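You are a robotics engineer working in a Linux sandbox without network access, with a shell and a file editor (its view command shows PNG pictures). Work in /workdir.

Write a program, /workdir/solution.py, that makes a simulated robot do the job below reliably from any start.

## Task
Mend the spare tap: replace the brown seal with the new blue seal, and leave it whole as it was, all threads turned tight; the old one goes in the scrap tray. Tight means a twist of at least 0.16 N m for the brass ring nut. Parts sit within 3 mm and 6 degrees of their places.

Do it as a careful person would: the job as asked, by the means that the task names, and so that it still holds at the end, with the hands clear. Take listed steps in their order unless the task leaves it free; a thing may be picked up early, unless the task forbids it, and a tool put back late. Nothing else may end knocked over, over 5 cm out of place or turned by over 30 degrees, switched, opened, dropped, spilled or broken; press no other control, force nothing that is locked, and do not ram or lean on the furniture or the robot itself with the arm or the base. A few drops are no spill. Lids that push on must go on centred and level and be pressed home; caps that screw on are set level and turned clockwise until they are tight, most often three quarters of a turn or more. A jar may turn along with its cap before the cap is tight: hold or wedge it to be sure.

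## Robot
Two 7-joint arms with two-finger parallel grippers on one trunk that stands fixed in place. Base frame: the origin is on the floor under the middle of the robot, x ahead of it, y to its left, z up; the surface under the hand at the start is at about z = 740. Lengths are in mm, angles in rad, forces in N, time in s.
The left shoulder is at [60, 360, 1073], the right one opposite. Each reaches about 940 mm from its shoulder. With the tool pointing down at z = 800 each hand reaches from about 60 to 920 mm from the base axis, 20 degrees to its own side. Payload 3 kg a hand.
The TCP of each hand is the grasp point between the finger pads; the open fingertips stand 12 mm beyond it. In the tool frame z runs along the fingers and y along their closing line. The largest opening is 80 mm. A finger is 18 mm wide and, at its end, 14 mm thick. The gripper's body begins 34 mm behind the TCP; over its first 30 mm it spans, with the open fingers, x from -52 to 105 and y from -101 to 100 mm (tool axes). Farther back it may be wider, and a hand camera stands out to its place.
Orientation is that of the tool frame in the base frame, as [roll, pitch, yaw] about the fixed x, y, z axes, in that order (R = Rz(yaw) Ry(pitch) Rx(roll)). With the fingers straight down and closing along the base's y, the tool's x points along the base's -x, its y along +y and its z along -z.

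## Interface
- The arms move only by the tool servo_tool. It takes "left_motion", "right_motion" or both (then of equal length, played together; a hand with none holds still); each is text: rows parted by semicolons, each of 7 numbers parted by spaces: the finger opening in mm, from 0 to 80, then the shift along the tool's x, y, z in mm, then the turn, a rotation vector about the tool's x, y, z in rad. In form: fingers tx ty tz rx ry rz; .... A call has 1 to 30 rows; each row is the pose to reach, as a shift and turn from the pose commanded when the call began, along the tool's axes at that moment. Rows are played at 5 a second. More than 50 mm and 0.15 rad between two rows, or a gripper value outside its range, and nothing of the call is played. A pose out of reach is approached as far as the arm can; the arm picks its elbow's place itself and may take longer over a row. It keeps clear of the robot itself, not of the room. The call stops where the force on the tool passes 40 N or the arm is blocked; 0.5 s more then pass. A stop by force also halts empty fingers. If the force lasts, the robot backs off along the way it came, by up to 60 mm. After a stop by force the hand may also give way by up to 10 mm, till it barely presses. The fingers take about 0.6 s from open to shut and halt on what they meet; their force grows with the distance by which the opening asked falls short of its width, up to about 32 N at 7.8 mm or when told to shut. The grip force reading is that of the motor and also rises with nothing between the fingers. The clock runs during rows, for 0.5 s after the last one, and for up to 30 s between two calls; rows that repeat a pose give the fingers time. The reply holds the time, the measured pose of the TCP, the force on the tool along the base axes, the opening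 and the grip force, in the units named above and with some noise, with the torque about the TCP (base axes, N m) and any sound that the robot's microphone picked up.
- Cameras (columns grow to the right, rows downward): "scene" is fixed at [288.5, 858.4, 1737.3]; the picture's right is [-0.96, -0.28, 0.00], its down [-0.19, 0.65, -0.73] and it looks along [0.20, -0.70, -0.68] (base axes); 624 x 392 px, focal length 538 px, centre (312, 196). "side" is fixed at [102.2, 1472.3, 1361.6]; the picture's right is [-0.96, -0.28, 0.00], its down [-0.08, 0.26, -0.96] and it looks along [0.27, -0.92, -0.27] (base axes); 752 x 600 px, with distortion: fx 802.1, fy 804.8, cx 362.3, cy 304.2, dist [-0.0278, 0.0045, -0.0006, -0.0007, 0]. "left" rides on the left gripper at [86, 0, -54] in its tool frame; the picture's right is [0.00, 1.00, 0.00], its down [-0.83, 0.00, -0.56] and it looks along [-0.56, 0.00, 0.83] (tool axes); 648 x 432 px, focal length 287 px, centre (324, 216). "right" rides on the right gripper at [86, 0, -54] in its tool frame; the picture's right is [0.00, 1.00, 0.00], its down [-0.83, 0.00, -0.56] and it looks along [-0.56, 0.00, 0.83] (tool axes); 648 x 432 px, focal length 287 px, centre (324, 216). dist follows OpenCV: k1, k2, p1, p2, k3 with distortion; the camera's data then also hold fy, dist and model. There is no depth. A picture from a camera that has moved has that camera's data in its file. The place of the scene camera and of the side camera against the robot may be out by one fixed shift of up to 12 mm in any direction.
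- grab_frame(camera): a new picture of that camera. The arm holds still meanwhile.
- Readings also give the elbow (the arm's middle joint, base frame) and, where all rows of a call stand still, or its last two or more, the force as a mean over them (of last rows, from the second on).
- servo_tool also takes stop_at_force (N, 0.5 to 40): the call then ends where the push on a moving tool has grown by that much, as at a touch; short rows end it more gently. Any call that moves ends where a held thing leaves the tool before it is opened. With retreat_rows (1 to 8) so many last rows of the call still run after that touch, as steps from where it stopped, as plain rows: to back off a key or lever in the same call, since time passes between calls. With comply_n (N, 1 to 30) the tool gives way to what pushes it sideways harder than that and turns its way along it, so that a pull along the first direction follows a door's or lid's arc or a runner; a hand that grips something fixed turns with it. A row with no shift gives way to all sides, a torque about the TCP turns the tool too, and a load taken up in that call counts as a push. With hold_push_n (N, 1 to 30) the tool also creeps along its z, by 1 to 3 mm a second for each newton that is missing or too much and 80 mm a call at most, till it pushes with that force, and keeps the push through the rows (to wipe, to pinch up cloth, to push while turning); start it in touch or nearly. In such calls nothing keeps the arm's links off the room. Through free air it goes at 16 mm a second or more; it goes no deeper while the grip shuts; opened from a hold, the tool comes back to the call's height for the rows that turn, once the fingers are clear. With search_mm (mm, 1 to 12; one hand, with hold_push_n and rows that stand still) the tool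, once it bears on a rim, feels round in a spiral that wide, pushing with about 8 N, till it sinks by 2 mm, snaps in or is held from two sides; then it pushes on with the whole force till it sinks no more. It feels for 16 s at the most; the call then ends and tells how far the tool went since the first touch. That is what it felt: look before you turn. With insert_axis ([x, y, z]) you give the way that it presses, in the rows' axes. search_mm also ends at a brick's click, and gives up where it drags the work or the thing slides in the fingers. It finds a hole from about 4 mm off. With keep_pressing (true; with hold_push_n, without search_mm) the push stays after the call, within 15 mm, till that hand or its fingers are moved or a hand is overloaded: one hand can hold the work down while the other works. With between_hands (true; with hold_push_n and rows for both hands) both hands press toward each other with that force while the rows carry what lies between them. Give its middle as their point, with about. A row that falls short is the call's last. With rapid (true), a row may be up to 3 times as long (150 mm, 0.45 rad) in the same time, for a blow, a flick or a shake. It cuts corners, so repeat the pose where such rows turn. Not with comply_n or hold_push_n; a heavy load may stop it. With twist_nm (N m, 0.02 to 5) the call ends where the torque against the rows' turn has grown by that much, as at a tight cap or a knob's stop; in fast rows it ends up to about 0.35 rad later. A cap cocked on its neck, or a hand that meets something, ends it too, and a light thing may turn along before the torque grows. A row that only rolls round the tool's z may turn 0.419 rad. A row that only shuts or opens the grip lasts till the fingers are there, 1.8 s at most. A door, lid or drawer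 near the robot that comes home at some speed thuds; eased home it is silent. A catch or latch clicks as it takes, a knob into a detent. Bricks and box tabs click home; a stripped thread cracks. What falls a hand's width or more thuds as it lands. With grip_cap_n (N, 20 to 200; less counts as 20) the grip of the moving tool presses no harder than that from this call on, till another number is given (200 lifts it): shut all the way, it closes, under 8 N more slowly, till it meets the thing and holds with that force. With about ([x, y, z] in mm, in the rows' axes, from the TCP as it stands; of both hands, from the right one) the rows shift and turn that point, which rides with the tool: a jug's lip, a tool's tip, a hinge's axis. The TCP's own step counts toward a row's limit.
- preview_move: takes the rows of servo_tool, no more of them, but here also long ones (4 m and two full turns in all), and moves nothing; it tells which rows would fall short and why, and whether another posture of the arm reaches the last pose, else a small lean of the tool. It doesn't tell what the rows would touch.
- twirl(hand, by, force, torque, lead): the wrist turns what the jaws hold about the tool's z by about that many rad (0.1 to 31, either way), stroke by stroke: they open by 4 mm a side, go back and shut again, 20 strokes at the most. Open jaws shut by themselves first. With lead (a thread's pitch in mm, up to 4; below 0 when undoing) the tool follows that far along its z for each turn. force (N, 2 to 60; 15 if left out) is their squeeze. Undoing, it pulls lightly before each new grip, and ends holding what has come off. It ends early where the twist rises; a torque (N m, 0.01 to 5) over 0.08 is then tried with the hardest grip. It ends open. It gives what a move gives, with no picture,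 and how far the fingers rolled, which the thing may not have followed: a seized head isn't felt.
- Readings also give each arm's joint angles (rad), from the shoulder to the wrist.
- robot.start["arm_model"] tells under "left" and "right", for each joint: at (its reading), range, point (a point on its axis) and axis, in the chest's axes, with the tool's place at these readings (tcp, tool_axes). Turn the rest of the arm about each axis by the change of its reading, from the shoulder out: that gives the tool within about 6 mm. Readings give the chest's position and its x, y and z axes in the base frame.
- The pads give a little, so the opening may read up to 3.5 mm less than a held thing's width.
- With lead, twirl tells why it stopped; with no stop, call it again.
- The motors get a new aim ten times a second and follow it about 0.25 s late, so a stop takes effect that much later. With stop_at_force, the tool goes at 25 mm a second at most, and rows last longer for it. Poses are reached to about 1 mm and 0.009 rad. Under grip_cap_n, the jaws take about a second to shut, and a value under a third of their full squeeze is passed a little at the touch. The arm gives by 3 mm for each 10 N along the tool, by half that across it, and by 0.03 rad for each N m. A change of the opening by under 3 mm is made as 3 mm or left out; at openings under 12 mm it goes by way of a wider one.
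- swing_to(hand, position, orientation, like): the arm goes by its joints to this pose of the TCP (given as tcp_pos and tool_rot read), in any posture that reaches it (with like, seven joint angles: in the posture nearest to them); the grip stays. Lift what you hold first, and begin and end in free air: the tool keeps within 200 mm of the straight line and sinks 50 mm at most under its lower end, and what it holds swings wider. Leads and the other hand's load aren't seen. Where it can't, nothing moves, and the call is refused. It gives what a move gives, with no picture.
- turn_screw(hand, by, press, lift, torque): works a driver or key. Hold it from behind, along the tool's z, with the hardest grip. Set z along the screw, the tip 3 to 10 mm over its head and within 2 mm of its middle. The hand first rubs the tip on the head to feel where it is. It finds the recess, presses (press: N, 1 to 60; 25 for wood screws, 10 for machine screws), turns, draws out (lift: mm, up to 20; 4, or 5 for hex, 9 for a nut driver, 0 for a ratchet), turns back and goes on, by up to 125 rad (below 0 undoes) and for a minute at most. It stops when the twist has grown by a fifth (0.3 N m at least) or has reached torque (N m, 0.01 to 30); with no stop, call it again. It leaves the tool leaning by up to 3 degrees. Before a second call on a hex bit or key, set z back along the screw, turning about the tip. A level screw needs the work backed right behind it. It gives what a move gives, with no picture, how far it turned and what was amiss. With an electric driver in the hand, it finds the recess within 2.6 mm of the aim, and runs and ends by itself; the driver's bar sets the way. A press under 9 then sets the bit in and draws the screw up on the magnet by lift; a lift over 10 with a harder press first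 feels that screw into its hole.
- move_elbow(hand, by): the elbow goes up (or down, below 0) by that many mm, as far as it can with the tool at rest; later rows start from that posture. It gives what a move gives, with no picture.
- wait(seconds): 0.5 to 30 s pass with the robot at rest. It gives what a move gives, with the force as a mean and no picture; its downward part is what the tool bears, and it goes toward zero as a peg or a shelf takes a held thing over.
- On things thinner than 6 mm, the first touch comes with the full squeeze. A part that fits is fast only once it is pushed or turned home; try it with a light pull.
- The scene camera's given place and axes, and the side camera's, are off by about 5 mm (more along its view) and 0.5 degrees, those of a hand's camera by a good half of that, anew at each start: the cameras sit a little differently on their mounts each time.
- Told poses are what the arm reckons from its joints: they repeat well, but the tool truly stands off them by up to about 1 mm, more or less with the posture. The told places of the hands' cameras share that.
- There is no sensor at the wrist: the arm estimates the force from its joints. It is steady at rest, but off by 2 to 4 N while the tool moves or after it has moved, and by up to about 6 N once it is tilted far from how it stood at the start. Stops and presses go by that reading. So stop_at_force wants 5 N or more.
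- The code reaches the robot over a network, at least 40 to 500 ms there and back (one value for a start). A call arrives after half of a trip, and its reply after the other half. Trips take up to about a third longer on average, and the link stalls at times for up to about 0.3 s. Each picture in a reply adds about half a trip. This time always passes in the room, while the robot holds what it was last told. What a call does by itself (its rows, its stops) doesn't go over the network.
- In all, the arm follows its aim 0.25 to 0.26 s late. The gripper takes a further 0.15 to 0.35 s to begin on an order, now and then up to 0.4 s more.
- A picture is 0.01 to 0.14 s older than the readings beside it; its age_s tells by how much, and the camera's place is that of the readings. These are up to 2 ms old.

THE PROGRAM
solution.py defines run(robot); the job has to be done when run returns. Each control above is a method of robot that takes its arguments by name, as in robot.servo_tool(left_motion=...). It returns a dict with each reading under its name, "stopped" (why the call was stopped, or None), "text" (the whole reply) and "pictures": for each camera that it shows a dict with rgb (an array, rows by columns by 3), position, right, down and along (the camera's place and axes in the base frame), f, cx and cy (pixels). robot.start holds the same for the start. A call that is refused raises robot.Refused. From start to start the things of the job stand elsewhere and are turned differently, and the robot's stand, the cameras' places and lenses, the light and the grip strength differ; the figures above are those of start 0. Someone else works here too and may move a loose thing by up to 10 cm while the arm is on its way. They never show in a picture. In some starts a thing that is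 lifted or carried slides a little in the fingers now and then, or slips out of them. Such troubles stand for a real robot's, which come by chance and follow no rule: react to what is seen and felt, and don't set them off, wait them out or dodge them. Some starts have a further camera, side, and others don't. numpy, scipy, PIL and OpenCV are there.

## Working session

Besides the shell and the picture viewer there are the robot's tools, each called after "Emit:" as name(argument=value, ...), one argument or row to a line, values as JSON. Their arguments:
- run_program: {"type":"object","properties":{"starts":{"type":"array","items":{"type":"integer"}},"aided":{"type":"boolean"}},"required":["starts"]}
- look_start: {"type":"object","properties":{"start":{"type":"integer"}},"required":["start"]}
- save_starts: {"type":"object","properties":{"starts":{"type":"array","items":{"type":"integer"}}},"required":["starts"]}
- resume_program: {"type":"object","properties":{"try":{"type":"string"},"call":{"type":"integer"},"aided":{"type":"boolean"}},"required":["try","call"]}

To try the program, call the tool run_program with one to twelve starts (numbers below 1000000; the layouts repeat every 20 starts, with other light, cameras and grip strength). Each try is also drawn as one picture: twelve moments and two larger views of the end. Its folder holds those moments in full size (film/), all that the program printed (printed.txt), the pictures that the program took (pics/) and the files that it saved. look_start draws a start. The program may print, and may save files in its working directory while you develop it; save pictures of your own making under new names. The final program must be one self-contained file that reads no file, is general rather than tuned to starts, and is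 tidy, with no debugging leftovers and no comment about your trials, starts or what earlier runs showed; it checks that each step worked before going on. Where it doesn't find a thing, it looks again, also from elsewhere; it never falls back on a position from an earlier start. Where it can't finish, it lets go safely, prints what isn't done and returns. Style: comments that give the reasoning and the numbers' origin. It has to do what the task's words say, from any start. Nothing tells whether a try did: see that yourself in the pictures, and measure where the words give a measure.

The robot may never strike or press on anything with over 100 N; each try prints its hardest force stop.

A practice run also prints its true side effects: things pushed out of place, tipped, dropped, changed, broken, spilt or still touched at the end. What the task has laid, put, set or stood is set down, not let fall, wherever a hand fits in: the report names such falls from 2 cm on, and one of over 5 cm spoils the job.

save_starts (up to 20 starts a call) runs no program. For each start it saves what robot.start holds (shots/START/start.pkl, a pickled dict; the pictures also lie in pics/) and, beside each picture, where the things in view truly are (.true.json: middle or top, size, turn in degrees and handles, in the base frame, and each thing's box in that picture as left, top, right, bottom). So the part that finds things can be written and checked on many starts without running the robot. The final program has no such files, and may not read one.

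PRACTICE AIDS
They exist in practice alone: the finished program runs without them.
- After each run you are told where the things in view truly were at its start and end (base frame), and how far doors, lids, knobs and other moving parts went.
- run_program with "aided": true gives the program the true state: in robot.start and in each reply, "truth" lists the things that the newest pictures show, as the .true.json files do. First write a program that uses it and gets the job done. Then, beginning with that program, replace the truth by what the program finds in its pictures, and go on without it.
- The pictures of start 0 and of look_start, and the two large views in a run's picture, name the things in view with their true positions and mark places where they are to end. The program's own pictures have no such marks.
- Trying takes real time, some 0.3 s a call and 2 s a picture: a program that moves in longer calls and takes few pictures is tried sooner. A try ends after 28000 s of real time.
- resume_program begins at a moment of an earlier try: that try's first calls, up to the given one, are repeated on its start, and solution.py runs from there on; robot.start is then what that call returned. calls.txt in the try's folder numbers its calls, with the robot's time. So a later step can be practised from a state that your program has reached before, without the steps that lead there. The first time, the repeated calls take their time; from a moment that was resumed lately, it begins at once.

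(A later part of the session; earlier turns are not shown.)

```bash
cd /workdir; head -c 29000 src/e_job.py
```

```text
# --------------------------------------------------------------------------
# The job.
# --------------------------------------------------------------------------

ATTEMPTS = 8
LEFT_REST = np.array([480.0, 380.0, 1080.0])
LOOKOUTS = [(620, -130), (620, 60), (600, -330), (450, -100)]    # at 1100, they cover the bench
# Parts are laid out in rows before the tap and to its right, far end first: the handle comes off
# first, and its lever needs the room. 75 between them lets the open fingers in.
PARKING = [(x, y) for x in (-150, -240) for y in (-320, -245, -170, -95)]
HANDOVER = [(-250, y) for y in (60, -10, 130, 200)]
CLEARING = [(-320, -260), (-320, -340)]     # with room all round, to set a toppled part upright
SWEEP = [(x, y) for x in (-320, -150, 20) for y in (-380, -200, -20, 160, 340)]
PARKING_YAW = 90
PEG_HEADING = 200           # on the peg the spout points away from the tap and the leaflet
SEAL_TILT = 60              # leaning so, the hand passes the stem and reaches the foot of the post
ANY_YAW = range(0, 360, 15)


def grip_on(part, pose):
    """Where to take a part from above, and the yaws from which the work can go on.

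    The fingers close along a level diameter, with the camera on the side that the top leans to.
    They take a toppled handle or spout by the rim of its underside, clear of the lever or tube.
    """
    if part is SPOUT and pose.lean < TOPPLED:
        return pose.at(TUBE_GRIP, 0, part.hold), [pose.heading]
    if part is HANDLE and pose.lean < TOPPLED:
        return pose.at(0, 0, part.hold), [pose.heading + 180]
    if pose.lean < ASKEW:
        return pose.at(0, 0, part.hold), ANY_YAW
    grip = pose.at(0, 0, -1 if part.shape.rods else part.face[1] / 2)
    if pose.lean < 180 - TOPPLED:
        return grip, [heading_of(pose.axis) + 180]
    return grip, [pose.heading + 90, pose.heading - 90] if part.shape.rods else ANY_YAW


def both_ways(yaws):
    return [yaw + turn for turn in (0, 180) for yaw in yaws]


def stands(part, pose):
    """Whether a part can be taken as for mounting it. The spout always tips onto its nozzle."""
    if part is SPOUT:
        return pose.lean < TOPPLED and abs(np.degrees(pose.frame[2, 1])) < ASKEW
    return pose.lean < ASKEW / 2


def overhang(part):
    """How far the middle of a part's length is from its axis."""
    return max((end[0] for _, end, _ in part.shape.rods), default=0) / 2


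class Job:
    def __init__(self, robot):
        self.left, self.right = Hand(robot, 'left'), Hand(robot, 'right')
        self.tap = self.peg = None          # the post's axis at z = 0; the pose of the peg's plate
        self.home = {}                      # by name: each part's pose on the finished tap
        self.where = {}                     # by name: where each part is, or was last
        self.lost = {NEW_SEAL.name}         # the parts that have to be looked for
        self.spots = []                     # free places on the table
        self.clearing = self.tray = None
        self.setbacks = 0                   # each one changes the side from which to look and grip

    # ---- Looking round ----

    def survey(self):
        """Find the tap, calibrate the right camera on its handle, and find room for the parts."""
        self.left.travel(LEFT_REST, 0, 0, 20)
        hand = self.right
        hand.opening = 70
        for place in LOOKOUTS:
            hand.rise(CLEAR)
            hand.travel(np.array([*place, 1100.0]), 0, 0, 20)
            views = [hand.view()]
            handle = find_handle(views[0], HANDLE.seat)
            if handle:
                break
        else:
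            raise Trouble('the tap is not to be seen')
        dot = handle.base + HANDLE.face[1] * UP
        views += [hand.look_at(dot, distance, yaw) for yaw, distance in ((0, 200), (0, 150), (180, 150))]
        self.tap, hand.mount = calibrate(views, hand.shift, dot)
        lever = with_heading(views, HANDLE, Pose(at_height(self.tap, HANDLE.seat))).heading
        # Two more views, the last as near as a held part, settle the error along the line of sight.
        for height in (70, 8):
            hand.travel(at_height(self.tap, dot[2] + height), nearest_turn(lever + 180, MID_YAW))
            views.append(hand.view())
        self.tap, hand.mount = calibrate(views, hand.shift, dot)
        for part in (HANDLE, DOME, NUT, SLIP_RING, SPOUT, OLD_SEAL):
            pose = Pose(at_height(self.tap, part.seat))
            self.home[part.name] = with_heading(views[:4], part, pose) if part.shape.rods else pose
        self.where = {**self.home, NEW_SEAL.name: Pose(at_height(self.tap - [150, -50, 0], RAILS))}
        self.home[NEW_SEAL.name] = self.home[OLD_SEAL.name]

        self.clearing = self.free_spots(hand, CLEARING)[0][0]
        self.spots, view = self.free_spots(hand, PARKING)
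        self.find_peg([*views[:2], view])

    def find_peg(self, views):
        """The peg stands beside the block, in line with it. It is wood on wood, so it is found by
        its plate, and then measured from close by and from three sides."""
        hand, bench = self.right, self.home[HANDLE.name].frame
        guess = Pose(at_height(self.tap + bench @ [180, 80, 0], TABLE), bench)
        for reach in (50, 150):
            rough = fit(views, PEG, guess, (reach, reach, 0, 0, 0, 8))
            hand.opening = 78
            views = [hand.look_at(at_height(rough.base, PEG_TOP), 190, yaw) for yaw in (0, 90, 180)]
            self.peg = fit(views, PEG, rough, (6, 6, 0, 0, 0, 4))
            if self.peg.score > 0.2:
                return
        raise Trouble('the peg for the spout is not to be seen')

    def on_tap(self, pose):
        return apart(pose.base, self.tap) < 28 and pose.base[2] > BLOCK_TOP + 5

    def on_peg(self, pose):
        return apart(pose.base, self.peg.base) < 12 and pose.base[2] > PEG_PLATE - 5

    def locate(self, part):
        """Where a part is; it is looked for if it has been out of sight or has slipped."""
        if part.name in self.lost:
            self.where[part.name] = self.look_on_posts(part) or self.look_on_bench(part)
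            self.lost.discard(part.name)
        return self.where[part.name]

    def look_on_posts(self, part):
        """A part that was last over the tap or the peg may have fallen onto it."""
        self.clear_away(self.left)
        self.right.opening = 78
        posts = [(at_height(self.tap, part.seat), STEM_TOP)]
        if part is SPOUT:
            posts.append((at_height(self.peg.base, PEG_PLATE), PEG_TOP))
        for foot, top in posts:
            if apart(foot, self.where[part.name].base) < 80:
                views = self.right.look_round(at_height(foot, top - 30), 30 * (self.setbacks % 3))
                pose = find_on_post(views, part, foot, top)
                if pose:
                    return pose
        return None

    def look_on_bench(self, part):
        """Pick the likeliest spot from a wide view and measure it from two sides: first where the
        part was last, then all over the bench."""
        hand, near = self.right, self.where[part.name].base
        ruled_out = [pose.base for name, pose in self.where.items() if name != part.name]

        def allowed(pose):
            return apart(np.array([self.tap, *ruled_out]), pose.base).min() > 20

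        sweep = sorted((self.tap + [x, y, 0] for x, y in SWEEP), key=partial(apart, near))
        for count, place in enumerate([near, near, *sweep], self.setbacks):
            view = hand.look_down(place, hand.azimuth(place) + 80 * (count % 2))
            rough = find_from_afar(view, part, place, allowed)
            if rough:
                middle = rough.at(0, 0, part.face[1] / 2)
                views = hand.look_round(middle, 30 * (count % 3))
                pose = find_lying(views, part, *sight_box(view, middle, 10), allowed)
                if pose.score > SEEN:
                    return settled(pose)
                ruled_out.append(rough.base)
        raise Trouble(f'the {part.name} is not to be seen')

    def obstacles(self, part):
        """What a hand has to miss on its way down, as upright discs: x, y, top and radius."""
        bench = self.home[HANDLE.name].frame
        edge = [(x, y) for x in np.linspace(-73, 73, 13) for y in np.linspace(-50, 50, 9)]
        discs = [(*at_height(self.tap + bench @ [x, y, 0], BLOCK_TOP), 2) for x, y in edge]
        discs += [(*at_height(self.tap, STEM_TOP), 29), (*at_height(self.peg.base, PEG_TOP), 20)]
        for other in (HANDLE, DOME, NUT, SLIP_RING, SPOUT):
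            pose = self.where[other.name]
            if other is not part and other.name not in self.lost:
                discs.append((*pose.base + other.face[1] * UP, 29))
                for start, end, _ in other.shape.rods:
                    discs += [(*pose.base + pose.frame @ point + 10 * UP, 12)
                              for point in np.linspace(start, np.multiply(end, [1.3, 1, 1]), 8)]
        return np.array(discs)

    def best_yaw(self, hand, part, grip, yaws):
        """Of these yaws, one that is easy to take and keeps the hand 12 clear of everything."""
        half, preferred = part.width / 2 + 10, PARKING_YAW - 60 * (self.setbacks % 3)
        # Fingertips, knuckles, palm, the box behind it and the camera: tool x from and to,
        # half width in tool y, and height of the underside over the TCP.
        body = [(-9, 9, half + 14, -12), (-12, 12, half + 26, 8), (-31, 31, 100, 34),
                (-52, -20, 18, 44), (20, 106, 15, 51)]
        discs = self.obstacles(part)

        def room(yaw):
            x, y, _ = ((discs[:, :3] - grip) @ attitude(yaw, 0, 0)).T
            return min(np.min(np.hypot(x - np.clip(x, back, front), np.maximum(abs(y) - side, 0))
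                              - discs[:, 3], where=discs[:, 2] > grip[2] + low - 4, initial=12)
                       for back, front, side, low in body)

        return max(hand.easy_yaws(grip, yaws),
                   key=lambda yaw: room(yaw) - 0.001 * abs(yaw - preferred))

    # ---- Taking and laying down ----

    def clear_away(self, hand):
        """Make room for the other hand."""
        hand.rise(CLEAR)
        if hand is self.left and apart(hand.at, LEFT_REST) > 10:
            hand.travel(LEFT_REST, 0, 0, 20)
        elif hand is self.right:
            hand.travel(at_height(self.tap + [-130, -280, 0], CLEAR + 35), 30, 0, 0)

    def fetch(self, part, hand):
        """Get a part upright into the hand and up to the travelling height, from wherever it is."""
        for _ in range(ATTEMPTS):
            pose = self.locate(part)
            if part is SPOUT and (self.on_tap(pose) or self.on_peg(pose)):
                return self.lift_spout(pose)
            grip, yaws = grip_on(part, pose)
            if self.on_tap(pose):
                self.draw_off(part, pose)
                if pose.lean < ASKEW and part not in SEALS:
                    return None
                self.put_aside(self.right)
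            elif apart(grip, hand.shoulder) > REACH:
                self.move_aside(self.left if hand is self.right else self.right, part, pose)
            elif stands(part, pose) and hand.easy_yaws(grip, yaws):
                return self.lift_spout(pose) if part is SPOUT else self.pick_up(hand, part, pose)
            elif pose.lean > 70 and self.ready_to_turn(part, pose):
                self.turn_up(part, pose)
            else:
                self.move_aside(hand, part, pose)
        raise Trouble(f'the {part.name} cannot be set upright')

    def grasp(self, hand, part, pose, z, width=None, leeway=3):
        """Go down to z with open fingers, shut them, and check by their gap what they hold."""
        self.lost.add(part.name)
        if hand.feel(z, force=8) > z + leeway:
            raise Trouble(f'the fingers met something on their way to the {part.name}')
        opening, gap = hand.opening, hand.fingers(0)
        widths = (part.width, SQUASHED) if part in SEALS else (width or part.width,)
        if min(abs(gap - width) for width in widths) > leeway:
            hand.fingers(opening)
            raise Trouble(f'the fingers closed to {gap:.0f}, which is not the {part.name}')
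        hand.hold(part, pose)

    def hover(self, hand, part, grip, yaw, opening):
        """Bring the open hand over a part, with the other hand out of the way."""
        self.clear_away(self.left if hand is self.right else self.right)
        self.lost.add(part.name)
        hand.opening = opening
        hand.rise(CLEAR)
        hand.travel(at_height(grip, CLEAR), yaw, 0, 0)

    def pick_up(self, hand, part, pose):
        """Take a part that lies flat. It may have been moved, so look again just before."""
        grip, yaws = grip_on(part, pose)
        self.hover(hand, part, grip, self.best_yaw(hand, part, grip, yaws), part.width + 20)
        hand.travel(grip + 50 * UP)
        view = hand.view()
        seen = best([fit([view], part.shape, pose, (14, 14, 0, 0, 0, 10 if part.shape.rods else 0),
                         accept=partial(has_colour, view, part))])
        if not seen:
            raise Trouble(f'the {part.name} is no longer where it was')
        if apart(seen.base, pose.base) > 1.5 or part is HANDLE:
            pose = seen
        grip = pose.at(0, 0, part.hold)
        hand.travel(grip + 24 * UP)
        self.grasp(hand, part, pose, grip[2])
        if part is NEW_SEAL:
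            # Squashed flat, it would jump round on meeting the stem, and out of the fingers.
            hand.fingers(GENTLE)
            hand.go(rest=4)
            hand.hold(part, pose)
        hand.rise(CLEAR)

    # ---- Parts that have fallen ----

    def turning_yaw(self):
        """At this yaw the hand leans both ways over the clearing, with the elbow at ease."""
        return self.right.azimuth(self.clearing) - 70

    def ready_to_turn(self, part, pose):
        grip, yaws = grip_on(part, pose)
        return (apart(grip, self.clearing) < 50 + overhang(part)
                and min(abs(nearest_turn(yaw - self.turning_yaw(), 0)) for yaw in yaws) < 25)

    def move_aside(self, hand, part, pose):
        """Take a part as it lies, and put it down where there is room, facing the right way."""
        grip, yaws = grip_on(part, pose)
        yaw = self.best_yaw(hand, part, grip, both_ways(yaws))
        width = SLEEVE if part is SPOUT and pose.lean > TOPPLED else part.width
        self.hover(hand, part, grip, yaw, width + 20)
        hand.travel(grip + 40 * UP)
        self.grasp(hand, part, pose, max(grip[2], TABLE + 14), width, leeway=6)
        self.put_aside(hand)

    def put_aside(self, hand):
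        """Lower the held part onto bare table, however it is held, and let it settle."""
        part = hand.load[0]
        hand.rise(CLEAR)
        if hand is self.right and part is not OLD_SEAL:
            facing = any(abs(nearest_turn(yaw - hand.angles[0], 0)) < 90
                         for yaw in grip_on(part, hand.held)[1])
            spot, yaw = self.clearing, self.turning_yaw() + (0 if facing else 180)
        else:
            spot = self.free_spots(hand, HANDOVER)[0][0]
            yaw = hand.azimuth(spot) + 30
        hand.travel(at_height(spot, CLEAR), yaw, 0, 0)
        hand.travel(at_height(spot + hand.at - hand.held.at(overhang(part), 0, 0), TABLE + 90))
        hand.feel(TABLE + 14)
        self.where[part.name] = hand.held
        hand.fingers(78)
        hand.rise(CLEAR)

    def turn_up(self, part, pose):
        """Turn a part a quarter toward upright: take it leaning one way, lay it leaning the other.

        Over a table the hand can lean by 30 toward its camera and by 56 away from it.
        """
        hand = self.right
        grip, yaws = grip_on(part, pose)
        yaw = min((nearest_turn(yaw, self.turning_yaw()) for yaw in yaws),
                  key=lambda yaw: abs(yaw - self.turning_yaw()))
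        # Taken near the fingertips, so that they do not reach the table before it.
        grip = grip - 5 * attitude(yaw, 0, -30)[:, 2]
        width = SLEEVE if part is SPOUT else part.width
        self.hover(hand, part, grip, yaw, width + 20)
        hand.travel(grip + 40 * UP, tilt=-30)
        self.grasp(hand, part, pose, max(grip[2], TABLE + 17), width, leeway=4)
        hand.rise(TABLE + 65)
        # The last turn may fall short, as the part then rights itself; that lets the hand go lower.
        tilt, lowest = (56, 21) if pose.lean > 135 else (50, 17)
        hand.travel(tilt=tilt, turn=5)
        hand.feel(TABLE + lowest)
        self.where[part.name] = hand.held
        hand.fingers(78)
        hand.go(hand.aim + 45 * toward(yaw) + 5 * UP, step=8)
        hand.rise(CLEAR)

    def tap_yaw(self):
        """With this yaw the fingers close square to the spout, and so stay clear of its tube."""
        return nearest_turn(self.home[SPOUT.name].heading, MID_YAW)

    def draw_off(self, part, pose):
        """Take a part off the post with the right hand, straight from above."""
        hand, (grip, yaws) = self.right, grip_on(part, pose)
        # Lower than this, the palm would come down on the stem.
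        grip[2] = max(grip[2], STEM_TOP - 33)
        yaw = self.tap_yaw() if yaws is ANY_YAW else self.best_yaw(hand, part, grip, both_ways(yaws))
        self.hover(hand, part, grip, yaw, part.width + 20)
        hand.travel(grip + 20 * UP)
        self.grasp(hand, part, pose, grip[2])
        if part is NUT:
            self.unscrew()
        elif part in (HANDLE, DOME) and pose.base[2] < part.seat + 1 and not pose.score:
            # The fingers have centred on a part that is fast: that places the axis best of all.
            self.tap = hand.centred(self.tap)
        if hand.held.base[2] < STEM_TOP and part not in SEALS:
            hand.go(hand.aim + (STEM_TOP + 4 - hand.held.base[2]) * UP, step=5)
        hand.rise(CLEAR)

    def unscrew(self):
        """Turn the nut back in strokes, rising with its thread, until a light pull lifts it."""
        hand, (first, last) = self.right, (-60, 220)
        for _ in range(8):
            hand.go(hand.aim + PITCH * (last - hand.angles[0]) / 360 * UP, yaw=last)
            z = hand.aim[2]
            if hand.feel(z + 9, force=8) > z + 6:
                return
            hand.go(at_height(hand.aim, z))
            nut = Pose(at_height(self.tap, hand.held.base[2]))
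            hand.fingers(NUT.width + 20)
            hand.travel(at_height(self.tap, z), first, 0, 0)
            self.grasp(hand, NUT, nut, z)
        hand.fingers(NUT.width + 20)
        raise Trouble('the ring nut does not come free')

    def free_spots(self, hand, offsets):
        """These places beside the tap, with those first where a picture shows bare table."""
        spots = [at_height(self.tap + [x, y, 0], TABLE) for x, y in offsets]
        view = hand.look_down(np.mean(spots, axis=0), 0)
        return sorted(spots, key=lambda spot: clutter(view, spot) > 0.03), view

    def park(self):
        """Set the part that the right hand holds on the first free parking spot."""
        hand, part = self.right, self.right.load[0]
        taken = np.array([pose.base for name, pose in self.where.items() if name != part.name])
        for spot in self.spots:
            if apart(taken, spot).min() > 60:
                hand.rise(CLEAR)
                hand.travel(at_height(spot, CLEAR), PARKING_YAW)
                if self.lay(hand, spot):
                    return
        raise Trouble(f'there is no free place for the {part.name}')

    def lay(self, hand, spot, opening=None):
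        """Lower the held part onto a spot and let go, unless it meets something well above."""
        hand.check_load()
        hand.carry(spot + 25 * UP)
        if hand.lower(spot[2] - 3, spot[2] + 3) > spot[2] + 9:
            return False
        pose = Pose(at_height(hand.held.base, spot[2]), level(hand.held.heading))
        self.release(hand, hand.load[0], pose, opening)
        return True

    def release(self, hand, part, pose, opening=None):
        self.where[part.name] = pose
        self.lost.discard(part.name)
        hand.fingers(opening or part.width + 20)
        hand.rise(CLEAR)

    def take_off(self, part):
        self.fetch(part, self.right)
        if part is SPOUT:
            self.hang_spout(at_height(self.peg.base, PEG_PLATE), PEG_TOP, PEG_END, PEG_HEADING)
        else:
            self.park()

    # ---- Putting parts back ----

    def thread_on(self, foot, top, enough, heading=None):
        """Lower the held part over a post that ends at top, until its underside is below enough.

        The holes have under 1 mm of play, about as much as the arm's own error, so a part often
        lands on the rim first; the arm's spiral search then finds the way in.
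        """
        hand = self.right
        for _ in range(3):
            hand.check_load()
            hand.carry(at_height(foot, top + 6), heading)
            if apart(hand.held.base, foot) > 0.6:
                hand.adopt()
                hand.carry(at_height(foot, top + 6), heading)
            for _ in range(3):
                if hand.lower(foot[2] - 6, enough) > enough:
                    hand.check_load()
                if hand.held.base[2] <= enough:
                    return
                before = hand.at[2]
                hand.search(8)
                if hand.held.base[2] <= enough:
                    return
                if hand.at[2] > before - 1.5:
                    break
            hand.go(hand.aim + (top + 6 - hand.held.base[2]) * UP, step=6)
        raise Trouble(f'the {hand.load[0].name} does not go on')

    def put_on(self, part):
        hand, home = self.right, self.home[part.name]
        self.fetch(part, hand)
        snaps = hand.snaps
        heading = home.heading if part is HANDLE else None
        hand.travel(at_height(self.tap, CLEAR), nearest_turn(home.heading + 180, MID_YAW)
                    if part is HANDLE else self.tap_yaw())
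        self.thread_on(at_height(self.tap, part.seat), STEM_TOP, part.seat + part.slack, heading)
        if part is NUT:
            self.tighten()
        elif part is not SLIP_RING:
            self.press_home(snaps)
        self.release(hand, part, self.seated(part))
        self.inspect(part)

    def press_home(self, snaps):
        """The dome and the handle are clips; by the task, 24 N is the most that one needs."""
        hand = self.right
        for force in (26, 32):
            hand.go(hand.aim - 20 * UP, step=1.5, stop_at_force=force)
            if hand.snaps > snaps:
                return
        raise Trouble(f'the {hand.load[0].name} did not snap home')

    def tighten(self):
        """Screw the nut down, to about twice the 0.16 N m that the task asks for."""
        hand = self.right
        hand.load = None
        for _ in range(4):
            wrist = hand.reading('joint angles')[-1]
            stopped = hand.call('twirl', hand=hand.side, by=25, force=20, torque=0.3, lead=PITCH)
            hand.angles[0] -= np.degrees(hand.reading('joint angles')[-1] - wrist)
            hand.adopt()
            hand.opening = hand.gap
            if 'twist' in stopped:
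                return
        raise Trouble('the ring nut does not get tight')

    def seated(self, part):
        return self.home[part.name]._replace(base=at_height(self.tap, part.seat))

    def inspect(self, part):
        """Check by sight that a part sits in its place; in doubt, look for it from other sides."""
        home = self.seated(part)

        def in_place(pose):
            turned = abs(nearest_turn(pose.heading - home.heading, 0)) if part is HANDLE else 0
            return (self.on_tap(pose) and max(pose.lean, turned) < 7
                    and pose.base[2] < part.seat + part.slack + 3)

        spread = (1, 1, 8, 6, 6, 8 if part.shape.rods else 0)
        seen = confirm(self.right.view(), part.shape, home, spread)
        if seen.score < GLIMPSED or not in_place(seen):
            self.lost.add(part.name)
            if not in_place(self.locate(part)):
                raise Trouble(f'the {part.name} does not sit in its place')
        self.where[part.name] = home

    # ---- The spout ----

    def lift_spout(self, pose):
        """Take the spout by its tube, level it so that its sleeve runs free, and draw it off."""
        hand, grip = self.right, grip_on(SPOUT, pose)[0]
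        self.hover(hand, SPOUT, grip, nearest_turn(pose.heading, MID_YAW), 45)
        # It may have swivelled. The tube's weight cocks the sleeve by the 2 degrees of its play.
        heading = with_heading([hand.view()], SPOUT, pose, 15).heading
        if abs(nearest_turn(heading - pose.heading, 0)) < 5:
            heading = pose.heading
        dip = max(2, -np.degrees(np.arcsin(pose.frame[2, 0])))
        pose = Pose(pose.base, leaning(heading, dip))
        grip = pose.at(TUBE_GRIP, 0, SPOUT.hold + 2)
        hand.travel(grip + 25 * UP, nearest_turn(heading, hand.angles[0]), 0, dip - 2)
        self.grasp(hand, SPOUT, pose, grip[2])
        hand.go(hand.held.base + 4 * UP, tilt=hand.righting()[2], point=hand.load[1].base)
        top = POST_TOP if self.on_tap(pose) else PEG_TOP
        hand.go(hand.aim + (top + 6 - hand.held.base[2]) * UP, step=5)
        hand.rise(CLEAR)

    def hang_spout(self, foot, top, end, heading):
        """Lower the held spout over a post that has this end, and let go of it.

        A push of 4 N on the sleeve turns the spout in the pads, so it cannot feel for the post.
        Instead the camera looks down the sleeve and sees both, and its own error drops out.
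        """
        hand = self.right
        for _ in range(ATTEMPTS):
            hand.rise(CLEAR)
            hand.carry(at_height(foot, STEM_TOP + 22), heading)
            hand.check_load()
            hand.carry(at_height(foot, top + 5), heading, step=20)
            seen = fit([hand.view()], end, Pose(at_height(foot, TABLE)), (6, 6, 0, 0, 0, 0))
            if seen.score > SEEN:
                foot = at_height(seen.base, foot[2])
            hand.carry(at_height(foot, top + 5), heading)
            hand.lower(top - 8)
            sleeve = fit([hand.view()], SPOUT.shape, hand.held, (4, 1.5, 9, 2, 9, 0), level(heading))
            if sleeve.score > SEEN and sleeve.base[2] < top - 4:
                break
        else:
            raise Trouble('the spout does not go on')
        z = hand.lower(foot[2] - 4, foot[2] + 2)
        self.release(hand, SPOUT, Pose(at_height(foot, max(z, foot[2])), level(heading)), 45)

    def put_on_spout(self):
        home = self.seated(SPOUT)
        self.fetch(SPOUT, self.right)
        self.hang_spout(home.base, POST_TOP, POST_END, home.heading)
        self.inspect(SPOUT)

    def swing_spout_back(self):
        """Tightening the nut drags the spout round a little; shut on its tube, the fingers
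        centre it where it stood."""
        hand, home = self.right, self.seated(SPOUT)
        grip = home.at(115, 0, 59)
        self.hover(hand, SPOUT, grip, nearest_turn(home.heading + 180, MID_YAW), 78)
        hand.travel(grip + 30 * UP)
        self.grasp(hand, SPOUT, home, grip[2])
        self.release(hand, SPOUT, home, 45)

    # ---- The seals ----

    def lift_old_seal(self):
        """Take the old seal off the post with the left hand; False if it is not there.

        Down on the flange the pads reach it only with a corner. That will not hold once it leaves
        the stem, squashes and sags by 10. So it is first hung on the post's rim and taken anew.
        """
        hand, yaw, axis = self.left, 105, self.tap
        back = toward(yaw)
        self.clear_away(self.right)
        hand.opening = 76
        hand.rise(CLEAR)
        hand.travel(at_height(axis + 120 * back, CLEAR + 55), yaw, 0, 45)
        hand.travel(at_height(axis + 5 * back, CLEAR - 15), tilt=SEAL_TILT)
        # At this height the fingers' corners just clear the flange.
        hand.travel(at_height(hand.aim, OLD_SEAL.seat + 30), step=20)
        try:
            self.grasp(hand, OLD_SEAL, self.seated(OLD_SEAL), OLD_SEAL.seat + 15.5)
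        except Trouble:
            return False
        # The fingers have centred on the seal: that is where this arm has the axis.
        axis = hand.centred(axis)
        hand.go(at_height(axis + 5 * back, POST_TOP + 22), step=6)
        hand.go(at_height(axis + 13 * back, POST_TOP + 22), step=4)
        hand.feel(POST_TOP + 5, POST_TOP + 20, force=5, step=2)
        hand.fingers(60)
        hung = Pose(at_height(axis + 9 * back, POST_TOP - 12), leaning(yaw, 42))
        hand.travel(at_height(hung.base, POST_TOP + 9))
        self.grasp(hand, OLD_SEAL, hung, POST_TOP - 6)
        # Leaning back by the angle at which it hangs will level it, just below the fingertips.
        to_tool = attitude(0, 0, SEAL_TILT - 42).T
        hand.load = OLD_SEAL, Pose(to_tool @ (-18 * UP), to_tool)
        hand.go(at_height(axis + 6 * back, POST_TOP + 9), step=4)
        # From here on briskly: sagging back onto the stem
```

```bash
cd /workdir; tail -c +29001 src/e_job.py; cat dev/mk.py; ls dev; ls
```

```text
, it would jump round and jam on a finger.
        hand.rise(CLEAR)
        return True

    def may_be_on_flange(self):
        """Brown on brass is easier felt than seen, but a seal that hangs on the rim shows well."""
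        if apart(self.where[OLD_SEAL.name].base, self.tap) > 80:
            return False
        pose = OLD_SEAL.name in self.lost and self.look_on_posts(OLD_SEAL)
        return not pose or pose.lean < ASKEW

    def scrap_old_seal(self):
        hand = self.left
        self.clear_away(self.right)
        self.look_for_tray()
        if not (self.may_be_on_flange() and self.lift_old_seal()):
            pose = self.locate(OLD_SEAL)
            if apart(pose.base, self.tray) < 48 and pose.base[2] < TRAY_RIM - 10:
                return
            self.fetch(OLD_SEAL, hand)
        # The tray is loose, so make sure that it is still there.
        for _ in range(3):
            hand.carry(self.tray + 110 * UP)
            seen = find_tray(hand.view())
            if seen is not None and apart(seen, self.tray) < 15:
                break
            self.look_for_tray()
        if not self.lay(hand, self.tray, 56):
            raise Trouble('something is in the way over the scrap tray')
        if fit([hand.view()], OLD_SEAL.shape, Pose(self.tray), (20, 20, 8, 0, 0, 0)).score < GLIMPSED:
            self.lost.add(OLD_SEAL.name)
            raise Trouble('the brown seal does not show in the tray')

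    def look_for_tray(self):
        near = self.tap + [50, 200, 0] if self.tray is None else self.tray
        for x, y in [(-40, 0), (-100, 100), (-100, -150), (-250, 0)]:
            tray = find_tray(self.left.look_down(near + [x, y, 0], 105))
            if tray is not None:
                self.tray = tray
                return
        raise Trouble('the scrap tray is not to be seen')

    def put_on_new_seal(self):
        """Thread the new seal on from above, then lean the hand over to take it down the post."""
        hand, pose = self.right, self.locate(NEW_SEAL)
        if self.on_tap(pose) and pose.base[2] < POST_TOP - 25:
            return                      # it has slipped, and run down the post by itself
        self.fetch(NEW_SEAL, hand)
        hand.travel(at_height(self.tap, CLEAR), -90)
        hand.carry(at_height(self.tap, STEM_TOP + 4))
        # With the stem inside, it stays round under the full grip.
        hand.lower(POST_TOP + 12)
        if hand.fingers(0) < NEW_SEAL.width - 4:
            raise Trouble('the blue seal missed the stem')
        self.thread_on(at_height(self.tap, POST_TOP - 8), POST_TOP + 4, POST_TOP - 8)
        hand.lower(POST_TOP - 14)
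        # The post keeps the seal level while the pads turn on it; going a little too far and
        # back takes out the drag.
        middle = hand.load[1].base + 4 * hand.load[1].axis
        for tilt in (SEAL_TILT + 8, SEAL_TILT):
            hand.go(tilt=tilt, point=middle, turn=3)
        hand.feel(NEW_SEAL.seat + 7, NEW_SEAL.seat + 17)
        self.release(hand, NEW_SEAL, self.seated(NEW_SEAL), 60)
        hand.travel(at_height(self.tap, CLEAR), tilt=0)
        self.inspect(NEW_SEAL)

    # ---- The whole ----

    def let_go(self):
        """After trouble: put down what the hands hold, open them and draw them back."""
        for hand in (self.left, self.right):
            if hand.load:
                self.put_aside(hand)
            if hand.opening < 20:
                hand.fingers(76)
            hand.rise(CLEAR)

    def steps(self):
        stack = (HANDLE, DOME, NUT, SLIP_RING)
        return [('find the tap', self.survey),
                *[(f'take off the {part.name}', partial(self.take_off, part))
                  for part in (*stack, SPOUT)],
                ('put the brown seal in the scrap tray', self.scrap_old_seal),
                ('put on the blue seal', self.put_on_new_seal),
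                ('put on the spout', self.put_on_spout),
                *[(f'put on the {part.name}', partial(self.put_on, part)) for part in stack[::-1]],
                ('swing the spout back', self.swing_spout_back)]

    def attempt(self, name, step):
        for count in range(ATTEMPTS):
            try:
                if count:
                    self.let_go()
                step()
                return True
            except Trouble as trouble:
                print(f'Trying to {name}: {trouble}.')
                self.setbacks += 1
                if isinstance(trouble, Slip):
                    self.where[trouble.part.name] = trouble.pose
        return False


def run(robot):
    job = Job(robot)
    steps = job.steps()
    while steps and job.attempt(*steps[0]):
        steps.pop(0)
    job.attempt('let go', job.let_go)
    if steps:
        print('Not done: ' + '; '.join(name for name, _ in steps) + '.')
    else:
        print('The tap is mended.')
# mk.py            -> final program;  mk.py spy -> with logging;  mk.py RUN STEPWORDS [LASTWORDS|experiment.py] -> resume build
import sys,glob,pickle
src=''.join(open(f).read() for f in sorted(glob.glob('/workdir/src/*.py')))
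a=sys.argv[1:]
if a: src+=open('/workdir/dev/spy.py').read()
if a and a[0].endswith('.py'):
    src+=open(a[0]).read()+'\n_run=lambda spy: experiment(Job(spy), spy)\n'
elif len(a)>1:
    st=pickle.load(open(glob.glob('/workdir/runs/'+a[0]+'*/states.pkl')[0],'rb'))
    n,(name,state)=[(n,s) for n,s in st.items() if a[1] in s[0]][0]
    last=None
    if len(a)>2 and a[2].endswith('.py'): src+=open(a[2]).read()
    elif len(a)>2: last=a[2]
    src+='RESUME = %r\n'%((n,name,state,last),); print('call',n,name)
compile(src,'solution.py','exec'); open('/workdir/solution.py','w').write(src)
an.py
b_vision_old.py
base.py
cal.pkl
cam.py
data.py
e1.py
e10.py
e11.py
e12.py
e13.py
e14.py
e15.py
e16.py
e2.py
e20.py
e21.py
e22.py
e23.py
e24.py
e25.py
e26.py
e27.py
e28.py
e29.py
e3.py
e4.py
e5.py
e6.py
e7.py
e8.py
e9.py
ev.py
f1.py
f2.py
f3.py
hist.py
kin.py
lab.py
lib.py
ls.py
mk.py
mont.py
p1.py
pic.py
shapes.py
spy.py
tr.sh
v0.py
x1.py
x2.py
x3.py
dev
pics
runs
shots
solution.py
src
src_v1
src_v2
start0
```

```bash
cd /workdir; cat dev/spy.py; cat dev/tr.sh; cat dev/pic.py; cat dev/mont.py; ls runs | tail -15; python dev/mk.py spy
```

```text
# ======================= development wrapper (not part of the program) =======================
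import sys as _sys, pickle as _pickle, inspect as _inspect, traceback as _tb, re as _re
np.set_printoptions(precision=1, suppress=True, linewidth=200)
_run, _Job = run, Job
_S = dict(n=0, truth={}, log=[], job=None, t=0, states={})
_NAMES = {'handle': 'chrome handle', 'dome': 'dome cover', 'ring nut': 'ring nut', 'slip ring': 'slip ring', 'spout': 'swivel spout', 'brown seal': 'brown seal', 'blue seal': 'blue seal'}
def _true(name):
    t = [v for k, v in _S['truth'].items() if _NAMES[name] in k]
    if not t: return None
    t = t[0]; c = np.array(t['centre'], float)
    b = c - {'handle': 37.2, 'spout': 78.2}.get(name, 0) * toward(t['yaw']) - UP * {'handle': 18.3, 'spout': 41, 'dome': 12, 'ring nut': 8.5}.get(name, 4)
    if name == 'spout': b = c - leaning(t['yaw'], t['tilt']) @ [78, 0, 41.5]
    return b, t['tilt'], t['yaw']
def _stack():
    f = _sys._getframe(2); out = []
    while f:
        n = f.f_code.co_name
        if n not in ('call', 'play', 'go', 'run', 'attempt', '<listcomp>', '<genexpr>', '<module>', 'f', '_resume') and f.f_code.co_filename == _stack.__code__.co_filename: out.append(n)
        f = f.f_back
    return '/'.join(out[::-1])
class _Spy:
    def __init__(s, robot, trace): s.r, s.trace, s.start, s.Refused = robot, trace, robot.start, robot.Refused
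    def __getattr__(s, tool):
        def f(**kw):
            r = getattr(s.r, tool)(**kw); _S['n'] += 1; where = _stack(); job = _S['job']
            t = r.get('truth') or []
            if isinstance(t, dict): t = t.get('things', t)
            now = {x['name']: x for x in t}
            if tool == 'grab_frame':
                _S['truth'].update(now); h = getattr(job, kw['camera'], None)
                _S['log'].append(dict(n=_S['n'], tag=where, cam=kw['camera'], truth=now, at=h and h.at, axes=h and h.axes, gap=h and h.gap, mount=h and h.mount, shift=h.shift if h and h.shifts else None, tap=job.tap, load=h and h.load and (h.load[0].name, tuple(h.held))))
                print(_S['n'], where, 'PIC', kw['camera'], file=s.trace)
            elif 'left_tcp_pos' in r:
                side = kw.get('hand') or ('left' if 'left_motion' in kw else 'right'); _S['t'] = r['time']; _S.setdefault('q', []).append((_S['n'], side, r[side + '_joint angles'], r[side + '_elbow'], r[side + '_tcp_pos'], r[side + '_tool_rot']))
                ex = [x for x in r['text'].split('\n') if x and not x.startswith(('left', 'right', 'chest', 'time', 'stopped', 'stops so', 'hardest press'))]
                opts = {k: v for k, v in kw.items() if not k.endswith('motion') and k != 'hand'}
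                a = Rotation.from_matrix(Rotation.from_euler('xyz', r[side + '_tool_rot']).as_matrix() @ FINGERS_DOWN).as_euler('ZXY', degrees=True)
                print(_S['n'], where, side[0], 't%.0f' % r['time'], np.array(r[side + '_tcp_pos']) - (job.tap if job.tap is not None else 0), a, 'F', np.array(r[side + '_force']), 'Tz', r[side + '_torque'][2], 'gap', r[side + '_finger_gap'], 'E%d,%d,%d' % tuple(r[side + '_elbow']), opts or '', _re.sub(r'stopped in row (\d+) \(\w+ hand\): ', r'r\1 ', r['stopped'] or '')[:70], ex or '', file=s.trace)
            s.trace.flush()
            return r
        return f
class Job(_Job):
    def __init__(s, robot):
        _S['job'] = s; _Job.__init__(s, robot)
    def attempt(s, name, step):
        _S['states'][_S['n']] = (name, _dump(s))
        print('##', _S['n'], name, file=_S['trace'])
        return _Job.attempt(s, name, step)
def _dump(s):
    hands = {h.side: dict(aim=h.aim.tolist(), angles=h.angles.tolist(), opening=float(h.opening), shift=h.shift.tolist() if h.shifts else None, mount=h.mount.tolist()) for h in (s.left, s.right)}
    P = lambda p: p and (p.base.tolist(), p.frame.tolist(), float(p.score))
    return dict(hands=hands, tap=None if s.tap is None else s.tap.tolist(), peg=P(s.peg), home={k: P(v) for k, v in s.home.items()}, where={k: P(v) for k, v in s.where.items()}, lost=sorted(s.lost), spots=[x.tolist() for x in s.spots], clearing=None if s.clearing is None else s.clearing.tolist(), tray=None if s.tray is None else s.tray.tolist())
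def _load(s, d):
    P = lambda p: p and Pose(np.array(p[0]), np.array(p[1]), p[2])
    s.tap = np.array(d['tap']); s.peg = P(d['peg']); s.home = {k: P(v) for k, v in d['home'].items()}; s.where = {k: P(v) for k, v in d['where'].items()}; s.lost = set(d['lost']); s.spots = [np.array(x) for x in d['spots']]
    s.clearing = np.array(d.get('clearing') or at_height(s.tap + [*CLEARING[0], 0], TABLE)); s.tray = d.get('tray') and np.array(d['tray'])
    for h in (s.left, s.right):
        e = d['hands'][h.side]; h.aim, h.angles, h.opening, h.mount = np.array(e['aim']), np.array(e['angles']), e['opening'], np.array(e['mount']); h.shifts = [np.array(e['shift'])] * 5 if e['shift'] else []
_check = Hand.check_load
def _cl(h):
    before = h.held; n = _S['n']; _check(h); t = _true(h.load[0].name); A = level(h.angles[0]); p = h.held
    print('     load', h.load[0].name, 'moved', A.T @ (p.base - before.base), 'axis', np.degrees(A.T @ p.axis)[:2], 'head %.1f score %.2f base z %.1f' % (p.heading, p.score, p.base[2]), ('ERR %s true tilt %s yaw %s' % (A.T @ (p.base - t[0]), t[1], t[2])) if t and n != _S['n'] else '', file=_S['trace'])
_cl.__name__ = 'check_load'; Hand.check_load = _cl
_loc = _Job.locate
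def _lo(job, part):
    was = part.name in job.lost; p = _loc(job, part)
    if was:
        t = [v for k, v in _S['truth'].items() if _NAMES[part.name] in k]; t = t[0] if t else dict(centre=[0, 0, 0], tilt=-1, yaw=0)
        c = p.at(*{'handle': [37.2, 0, 18.3], 'spout': [78, 0, 41.5]}.get(part.name, [0, 0, part.face[1] / 2]))
        print('  @%d %s at %s err %s lean %.0f/%d head %.0f/%d score %.2f' % (_S['n'], part.name, np.round(p.base - job.tap), c - t['centre'], p.lean, t['tilt'], p.heading, t['yaw'], p.score))
    return p
_lo.__name__ = 'locate'; _Job.locate = _lo
class _Tee:
    def __init__(s, *f): s.f = f
    def write(s, x):
        for f in s.f: f.write(x)
    def flush(s): pass
RESUME = None
def run(robot):
    out = _sys.stdout; _S['trace'] = tr = open('trace.txt', 'w'); _sys.stdout = _Tee(out, tr)
    try:
        spy = _Spy(robot, tr)
        if RESUME is None: _run(spy)
        else: _resume(spy)
    except Exception: _tb.print_exc(file=_sys.stdout)
    finally:
        print('t=%.0f calls=%d' % (_S['t'], _S['n'])); _sys.stdout = out; tr.close(); _pickle.dump(_S['log'], open('log.pkl', 'wb')); _pickle.dump(_S.get('q'), open('q.pkl', 'wb')); _pickle.dump(_S['states'], open('states.pkl', 'wb'))
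def _resume(spy):
    n, name, state, last = RESUME; _S['n'] = n
    job = Job(spy); _load(job, state)
    if 'experiment' in globals(): return experiment(job, spy)
    steps = job.steps(); names = [s[0] for s in steps]
    for s in steps[names.index(name):names.index(last) + 1 if last else None]:
        if not job.attempt(*s): print('FAILED', s[0]); break
#!/bin/bash
# tr.sh RUN FROM TO : compact trace between two call numbers
awk -v a=$2 -v b=$3 '{n=($1=="##")?$2:$1} n ~ /^[0-9]+$/ {c=n+0} c>=a && c<=b' /workdir/runs/$1*/trace.txt | sed -E "s/[a-z_]+\/([a-z_]+\/[a-z_]+) /\1 /; s/^([0-9]+) ([a-z_]+\/)+([a-z_]+\/[a-z_]+) /\1 \3 /; s/the force on the tool changed.*(\[|$)/TOUCH /; s/ +/ /g; s/\[ /[/g; s/'stop_at_force': /f/; s/ Tz [-0-9.]+//" | cut -c1-${4:-170}
# pic.py RUN N : file name of the picture taken at call N
import pickle,glob,sys
def files(run):
    d=glob.glob('/workdir/runs/'+run+'*')[0] if not run.endswith('/') else '/workdir/runs/'+run
    L=pickle.load(open(d+'/log.pkl','rb')); pics=sorted(glob.glob(d+'/pics/*.png')); pics=pics[len(pics)-len(L):]
    return {e['n']:p for e,p in zip(L,pics)}
if __name__=='__main__':
    f=files(sys.argv[1]); print(' '.join(f[int(n)] for n in sys.argv[2:]))
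import sys, cv2, numpy as np
# mont.py out cols scale files[:x0,y0,x1,y1]
out, cols, sc = sys.argv[1], int(sys.argv[2]), float(sys.argv[3])
ims=[]
for f in sys.argv[4:]:
    c=None
    if ':' in f: f,c=f.split(':'); c=[int(v) for v in c.split(',')]
    im=cv2.imread(f)
    if c: im=im[c[1]:c[3],c[0]:c[2]]
    im=cv2.resize(im,None,fx=sc,fy=sc,interpolation=cv2.INTER_CUBIC if sc>1 else cv2.INTER_AREA)
    cv2.putText(im,'/'.join(f.split('/')[-3::2])[-30:],(3,12),0,0.42,(0,255,255),1)
    ims.append(im)
h=max(i.shape[0] for i in ims); w=max(i.shape[1] for i in ims)
ims=[cv2.copyMakeBorder(i,0,h-i.shape[0],0,w-i.shape[1],0) for i in ims]
while len(ims)%cols: ims.append(np.zeros_like(ims[0]))
cv2.imwrite(out,np.vstack([np.hstack(ims[i:i+cols]) for i in range(0,len(ims),cols)]))
050_start21
050_start22
050_start23
050_start24
050_start25
050_start26
050_start27
050_start28
050_start29
050_start30
051_start22
052_start22
053_start22
054_start22
055_start22
```

Emit:
run_program(
  starts=[22,29],
  aided=true,
)

```text
start 22: the program ran to its end; ended at 853 s after 357 calls; force stops 1, the hardest at 40 N; side effects: none; picture: runs/056_start22/film.png
truly, at the start (base frame, mm): foot gasket middle [685.0, -200.0, 777.0], turned -90.0 degrees; foot flange middle [685.0, -200.0, 785.0], turned -90.0 degrees; blue seal middle [602.0, -139.0, 756.0], turned -109.0 degrees; swivel spout middle [621.0, -155.0, 839.0], turned 145.0 degrees; slip ring middle [685.0, -199.0, 840.0], turned -90.0 degrees; dome cover middle [685.0, -200.0, 856.0], turned -90.0 degrees; chrome handle middle [685.0, -237.0, 887.0], turned -90.0 degrees; brown seal middle [685.0, -200.0, 795.0], turned -90.0 degrees; scrap top [755.0, 10.0, 744.0], turned -90.0 degrees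; swan neck spout middle [675.0, 280.0, 810.0], turned -90.0 degrees; blue knob middle [575.0, 290.0, 753.0], turned -90.0 degrees; clear housing middle [565.0, 380.0, 804.0], turned -90.0 degrees; clear housing middle [665.0, 380.0, 804.0], turned -90.0 degrees; ring rest middle [625.0, -73.0, 746.0], turned -109.0 degrees; scrap tray middle [755.0, 10.0, 751.0], turned -90.0 degrees; clear housing middle [765.0, 380.0, 804.0], turned -90.0 degrees
truly, at the end (base frame, mm): foot gasket middle [685.0, -200.0, 777.0], turned -90.0 degrees; foot flange middle [685.0, -200.0, 785.0], turned -90.0 degrees; blue seal middle [573.0, -82.0, 751.0], turned -80.0 degrees; swivel spout middle [691.0, -407.0, 791.0], turned -160.0 degrees; slip ring middle [535.0, -293.0, 744.0], turned -137.0 degrees; valve cartridge middle [685.0, -199.0, 853.0], turned -90.0 degrees; brass ring nut middle [535.0, -370.0, 748.0], turned -104.0 degrees; dome cover middle [534.0, -445.0, 752.0], turned -145.0 degrees; chrome handle middle [535.0, -557.0, 758.0], turned -90.0 degrees; brown seal middle [756.0, 11.0, 748.0], turned -89.0 degrees; scrap top [755.0, 10.0, 744.0], turned -90.0 degrees; ring rest middle [623.0, -50.0, 746.0], turned -109.0 degrees; clear housing middle [565.0, 380.0, 804.0], turned -90.0 degrees; scrap tray middle [755.0, 10.0, 751.0], turned -90.0 degrees; blue knob middle [575.0, 290.0, 753.0], turned -90.0 degrees; swan neck spout middle [675.0, 280.0, 810.0], turned -90.0 degrees
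  @164 blue seal at [-83.  61. 752.] err [0.  0.8 0. ] lean 0/0 head -0/-109 score 0.82
Trying to put on the blue seal: the blue seal slipped out of the fingers.
  @192 blue seal at [-87.  58. 752.] err [-0.4  0.3  0. ] lean 0/0 head 0/-91 score 0.83
Trying to put on the blue seal: the blue seal slipped out of the fingers.
  @220 blue seal at [-88.  63. 752.] err [-0.8  0.5  0. ] lean 0/0 head -0/-94 score 0.83
Trying to put on the blue seal: the blue seal slipped out of the fingers.
  @249 blue seal at [-93.  63. 752.] err [-0.1  1.8  0. ] lean 0/0 head -0/-76 score 0.84
Trying to put on the blue seal: the blue seal slipped out of the fingers.
  @277 blue seal at [-92.  62. 752.] err [0.1 0.2 0. ] lean 0/0 head -0/-81 score 0.85
Trying to put on the blue seal: the blue seal slipped out of the fingers.
  @305 blue seal at [-100.   67.  752.] err [-0.8  0.9  0. ] lean 0/29 head 0/-93 score 0.63
Trying to put on the blue seal: the blue seal slipped out of the fingers.
  @334 blue seal at [-102.   69.  752.] err [-0.6  1.9  2. ] lean 0/26 head -0/-79 score 0.70
Trying to put on the blue seal: the fingers closed to 6, which is not the blue seal.
  @349 blue seal at [-108.   91.  748.] err [-0.2  1.   0.6] lean 8/15 head -0/-88 score 0.84
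Trying to put on the blue seal: the fingers closed to 6, which is not the blue seal.
Not done: put on the blue seal; put on the spout; put on the slip ring; put on the ring nut; put on the dome; put on the handle; swing the spout back.
t=852 calls=357

start 29: the program ran to its end; ended at 862 s after 358 calls; force stops 0; side effects: none; picture: runs/056_start29/film.png
truly, at the start (base frame, mm): foot gasket middle [685.0, -100.0, 777.0], turned -90.0 degrees; foot flange middle [685.0, -100.0, 785.0], turned -90.0 degrees; blue seal middle [546.0, -15.0, 756.0], turned -97.0 degrees; swivel spout middle [621.0, -55.0, 839.0], turned 145.0 degrees; slip ring middle [685.0, -100.0, 840.0], turned -90.0 degrees; dome cover middle [685.0, -100.0, 856.0], turned -90.0 degrees; chrome handle middle [685.0, -137.0, 887.0], turned -90.0 degrees; brown seal middle [685.0, -100.0, 795.0], turned -90.0 degrees; scrap top [755.0, 110.0, 744.0], turned -90.0 degrees; swan neck spout middle [675.0, 379.0, 810.0], turned -90.0 degrees; blue knob middle [575.0, 390.0, 753.0], turned -90.0 degrees; clear housing middle [565.0, 480.0, 804.0], turned -90.0 degrees; ring rest middle [555.0, 54.0, 746.0], turned -97.0 degrees; clear housing middle [665.0, 480.0, 804.0], turned -90.0 degrees; scrap tray middle [755.0, 110.0, 751.0], turned -90.0 degrees; clear housing middle [765.0, 480.0, 804.0], turned -90.0 degrees
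truly, at the end (base frame, mm): foot gasket middle [685.0, -100.0, 777.0], turned -90.0 degrees; foot flange middle [686.0, -100.0, 785.0], turned -90.0 degrees; blue seal middle [534.0, -12.0, 760.0], turned -103.0 degrees; swivel spout middle [690.0, -306.0, 791.0], turned -161.0 degrees; slip ring middle [535.0, -195.0, 744.0], turned -139.0 degrees; valve cartridge middle [685.0, -100.0, 853.0], turned -89.0 degrees; brass ring nut middle [534.0, -270.0, 748.0], turned -105.0 degrees; dome cover middle [535.0, -345.0, 752.0], turned -145.0 degrees; chrome handle middle [534.0, -458.0, 758.0], turned -90.0 degrees; brown seal middle [751.0, 114.0, 748.0], turned -86.0 degrees; scrap top [755.0, 110.0, 744.0], turned -90.0 degrees; ring rest middle [557.0, 55.0, 746.0], turned -97.0 degrees; clear housing middle [565.0, 480.0, 804.0], turned -90.0 degrees; scrap tray middle [755.0, 110.0, 751.0], turned -90.0 degrees; clear housing middle [665.0, 480.0, 804.0], turned -90.0 degrees; blue knob middle [575.0, 390.0, 753.0], turned -90.0 degrees
  @165 blue seal at [-139.   84.  752.] err [-0.2 -0.6  0. ] lean 0/0 head 0/-97 score 0.86
Trying to put on the blue seal: the blue seal slipped out of the fingers.
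  @194 blue seal at [-142.   80.  752.] err [ 0.5 -0.7  0. ] lean 0/0 head -0/-105 score 0.86
Trying to put on the blue seal: the blue seal slipped out of the fingers.
  @222 blue seal at [-141.   80.  752.] err [ 0.4 -0.   0. ] lean 0/0 head 0/-107 score 0.85
Trying to put on the blue seal: the blue seal slipped out of the fingers.
  @251 blue seal at [-142.   80.  752.] err [-0.  -0.2  0. ] lean 0/0 head -0/-109 score 0.86
Trying to put on the blue seal: the blue seal slipped out of the fingers.
  @280 blue seal at [-155.   88.  752.] err [0.6 0.4 0. ] lean 0/0 head -0/-95 score 0.86
Trying to put on the blue seal: the blue seal slipped out of the fingers.
  @308 blue seal at [-149.   90.  740.] err [  4.2   3.9 -12. ] lean 0/0 head -0/-102 score 0.57
Trying to put on the blue seal: the fingers met something on their way to the blue seal.
  @323 blue seal at [-153.   85.  752.] err [ 0.  -0.7  0. ] lean 0/0 head -0/-102 score 0.85
Trying to put on the blue seal: the blue seal slipped out of the fingers.
  @352 blue seal at [-147.   87.  746.] err [  5.3  -1.  -10. ] lean 26/33 head 114/-103 score 0.50
Trying to put on the blue seal: the fingers met something on their way to the blue seal.
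Not done: put on the blue seal; put on the spout; put on the slip ring; put on the ring nut; put on the dome; put on the handle; swing the spout back.
t=862 calls=358
```

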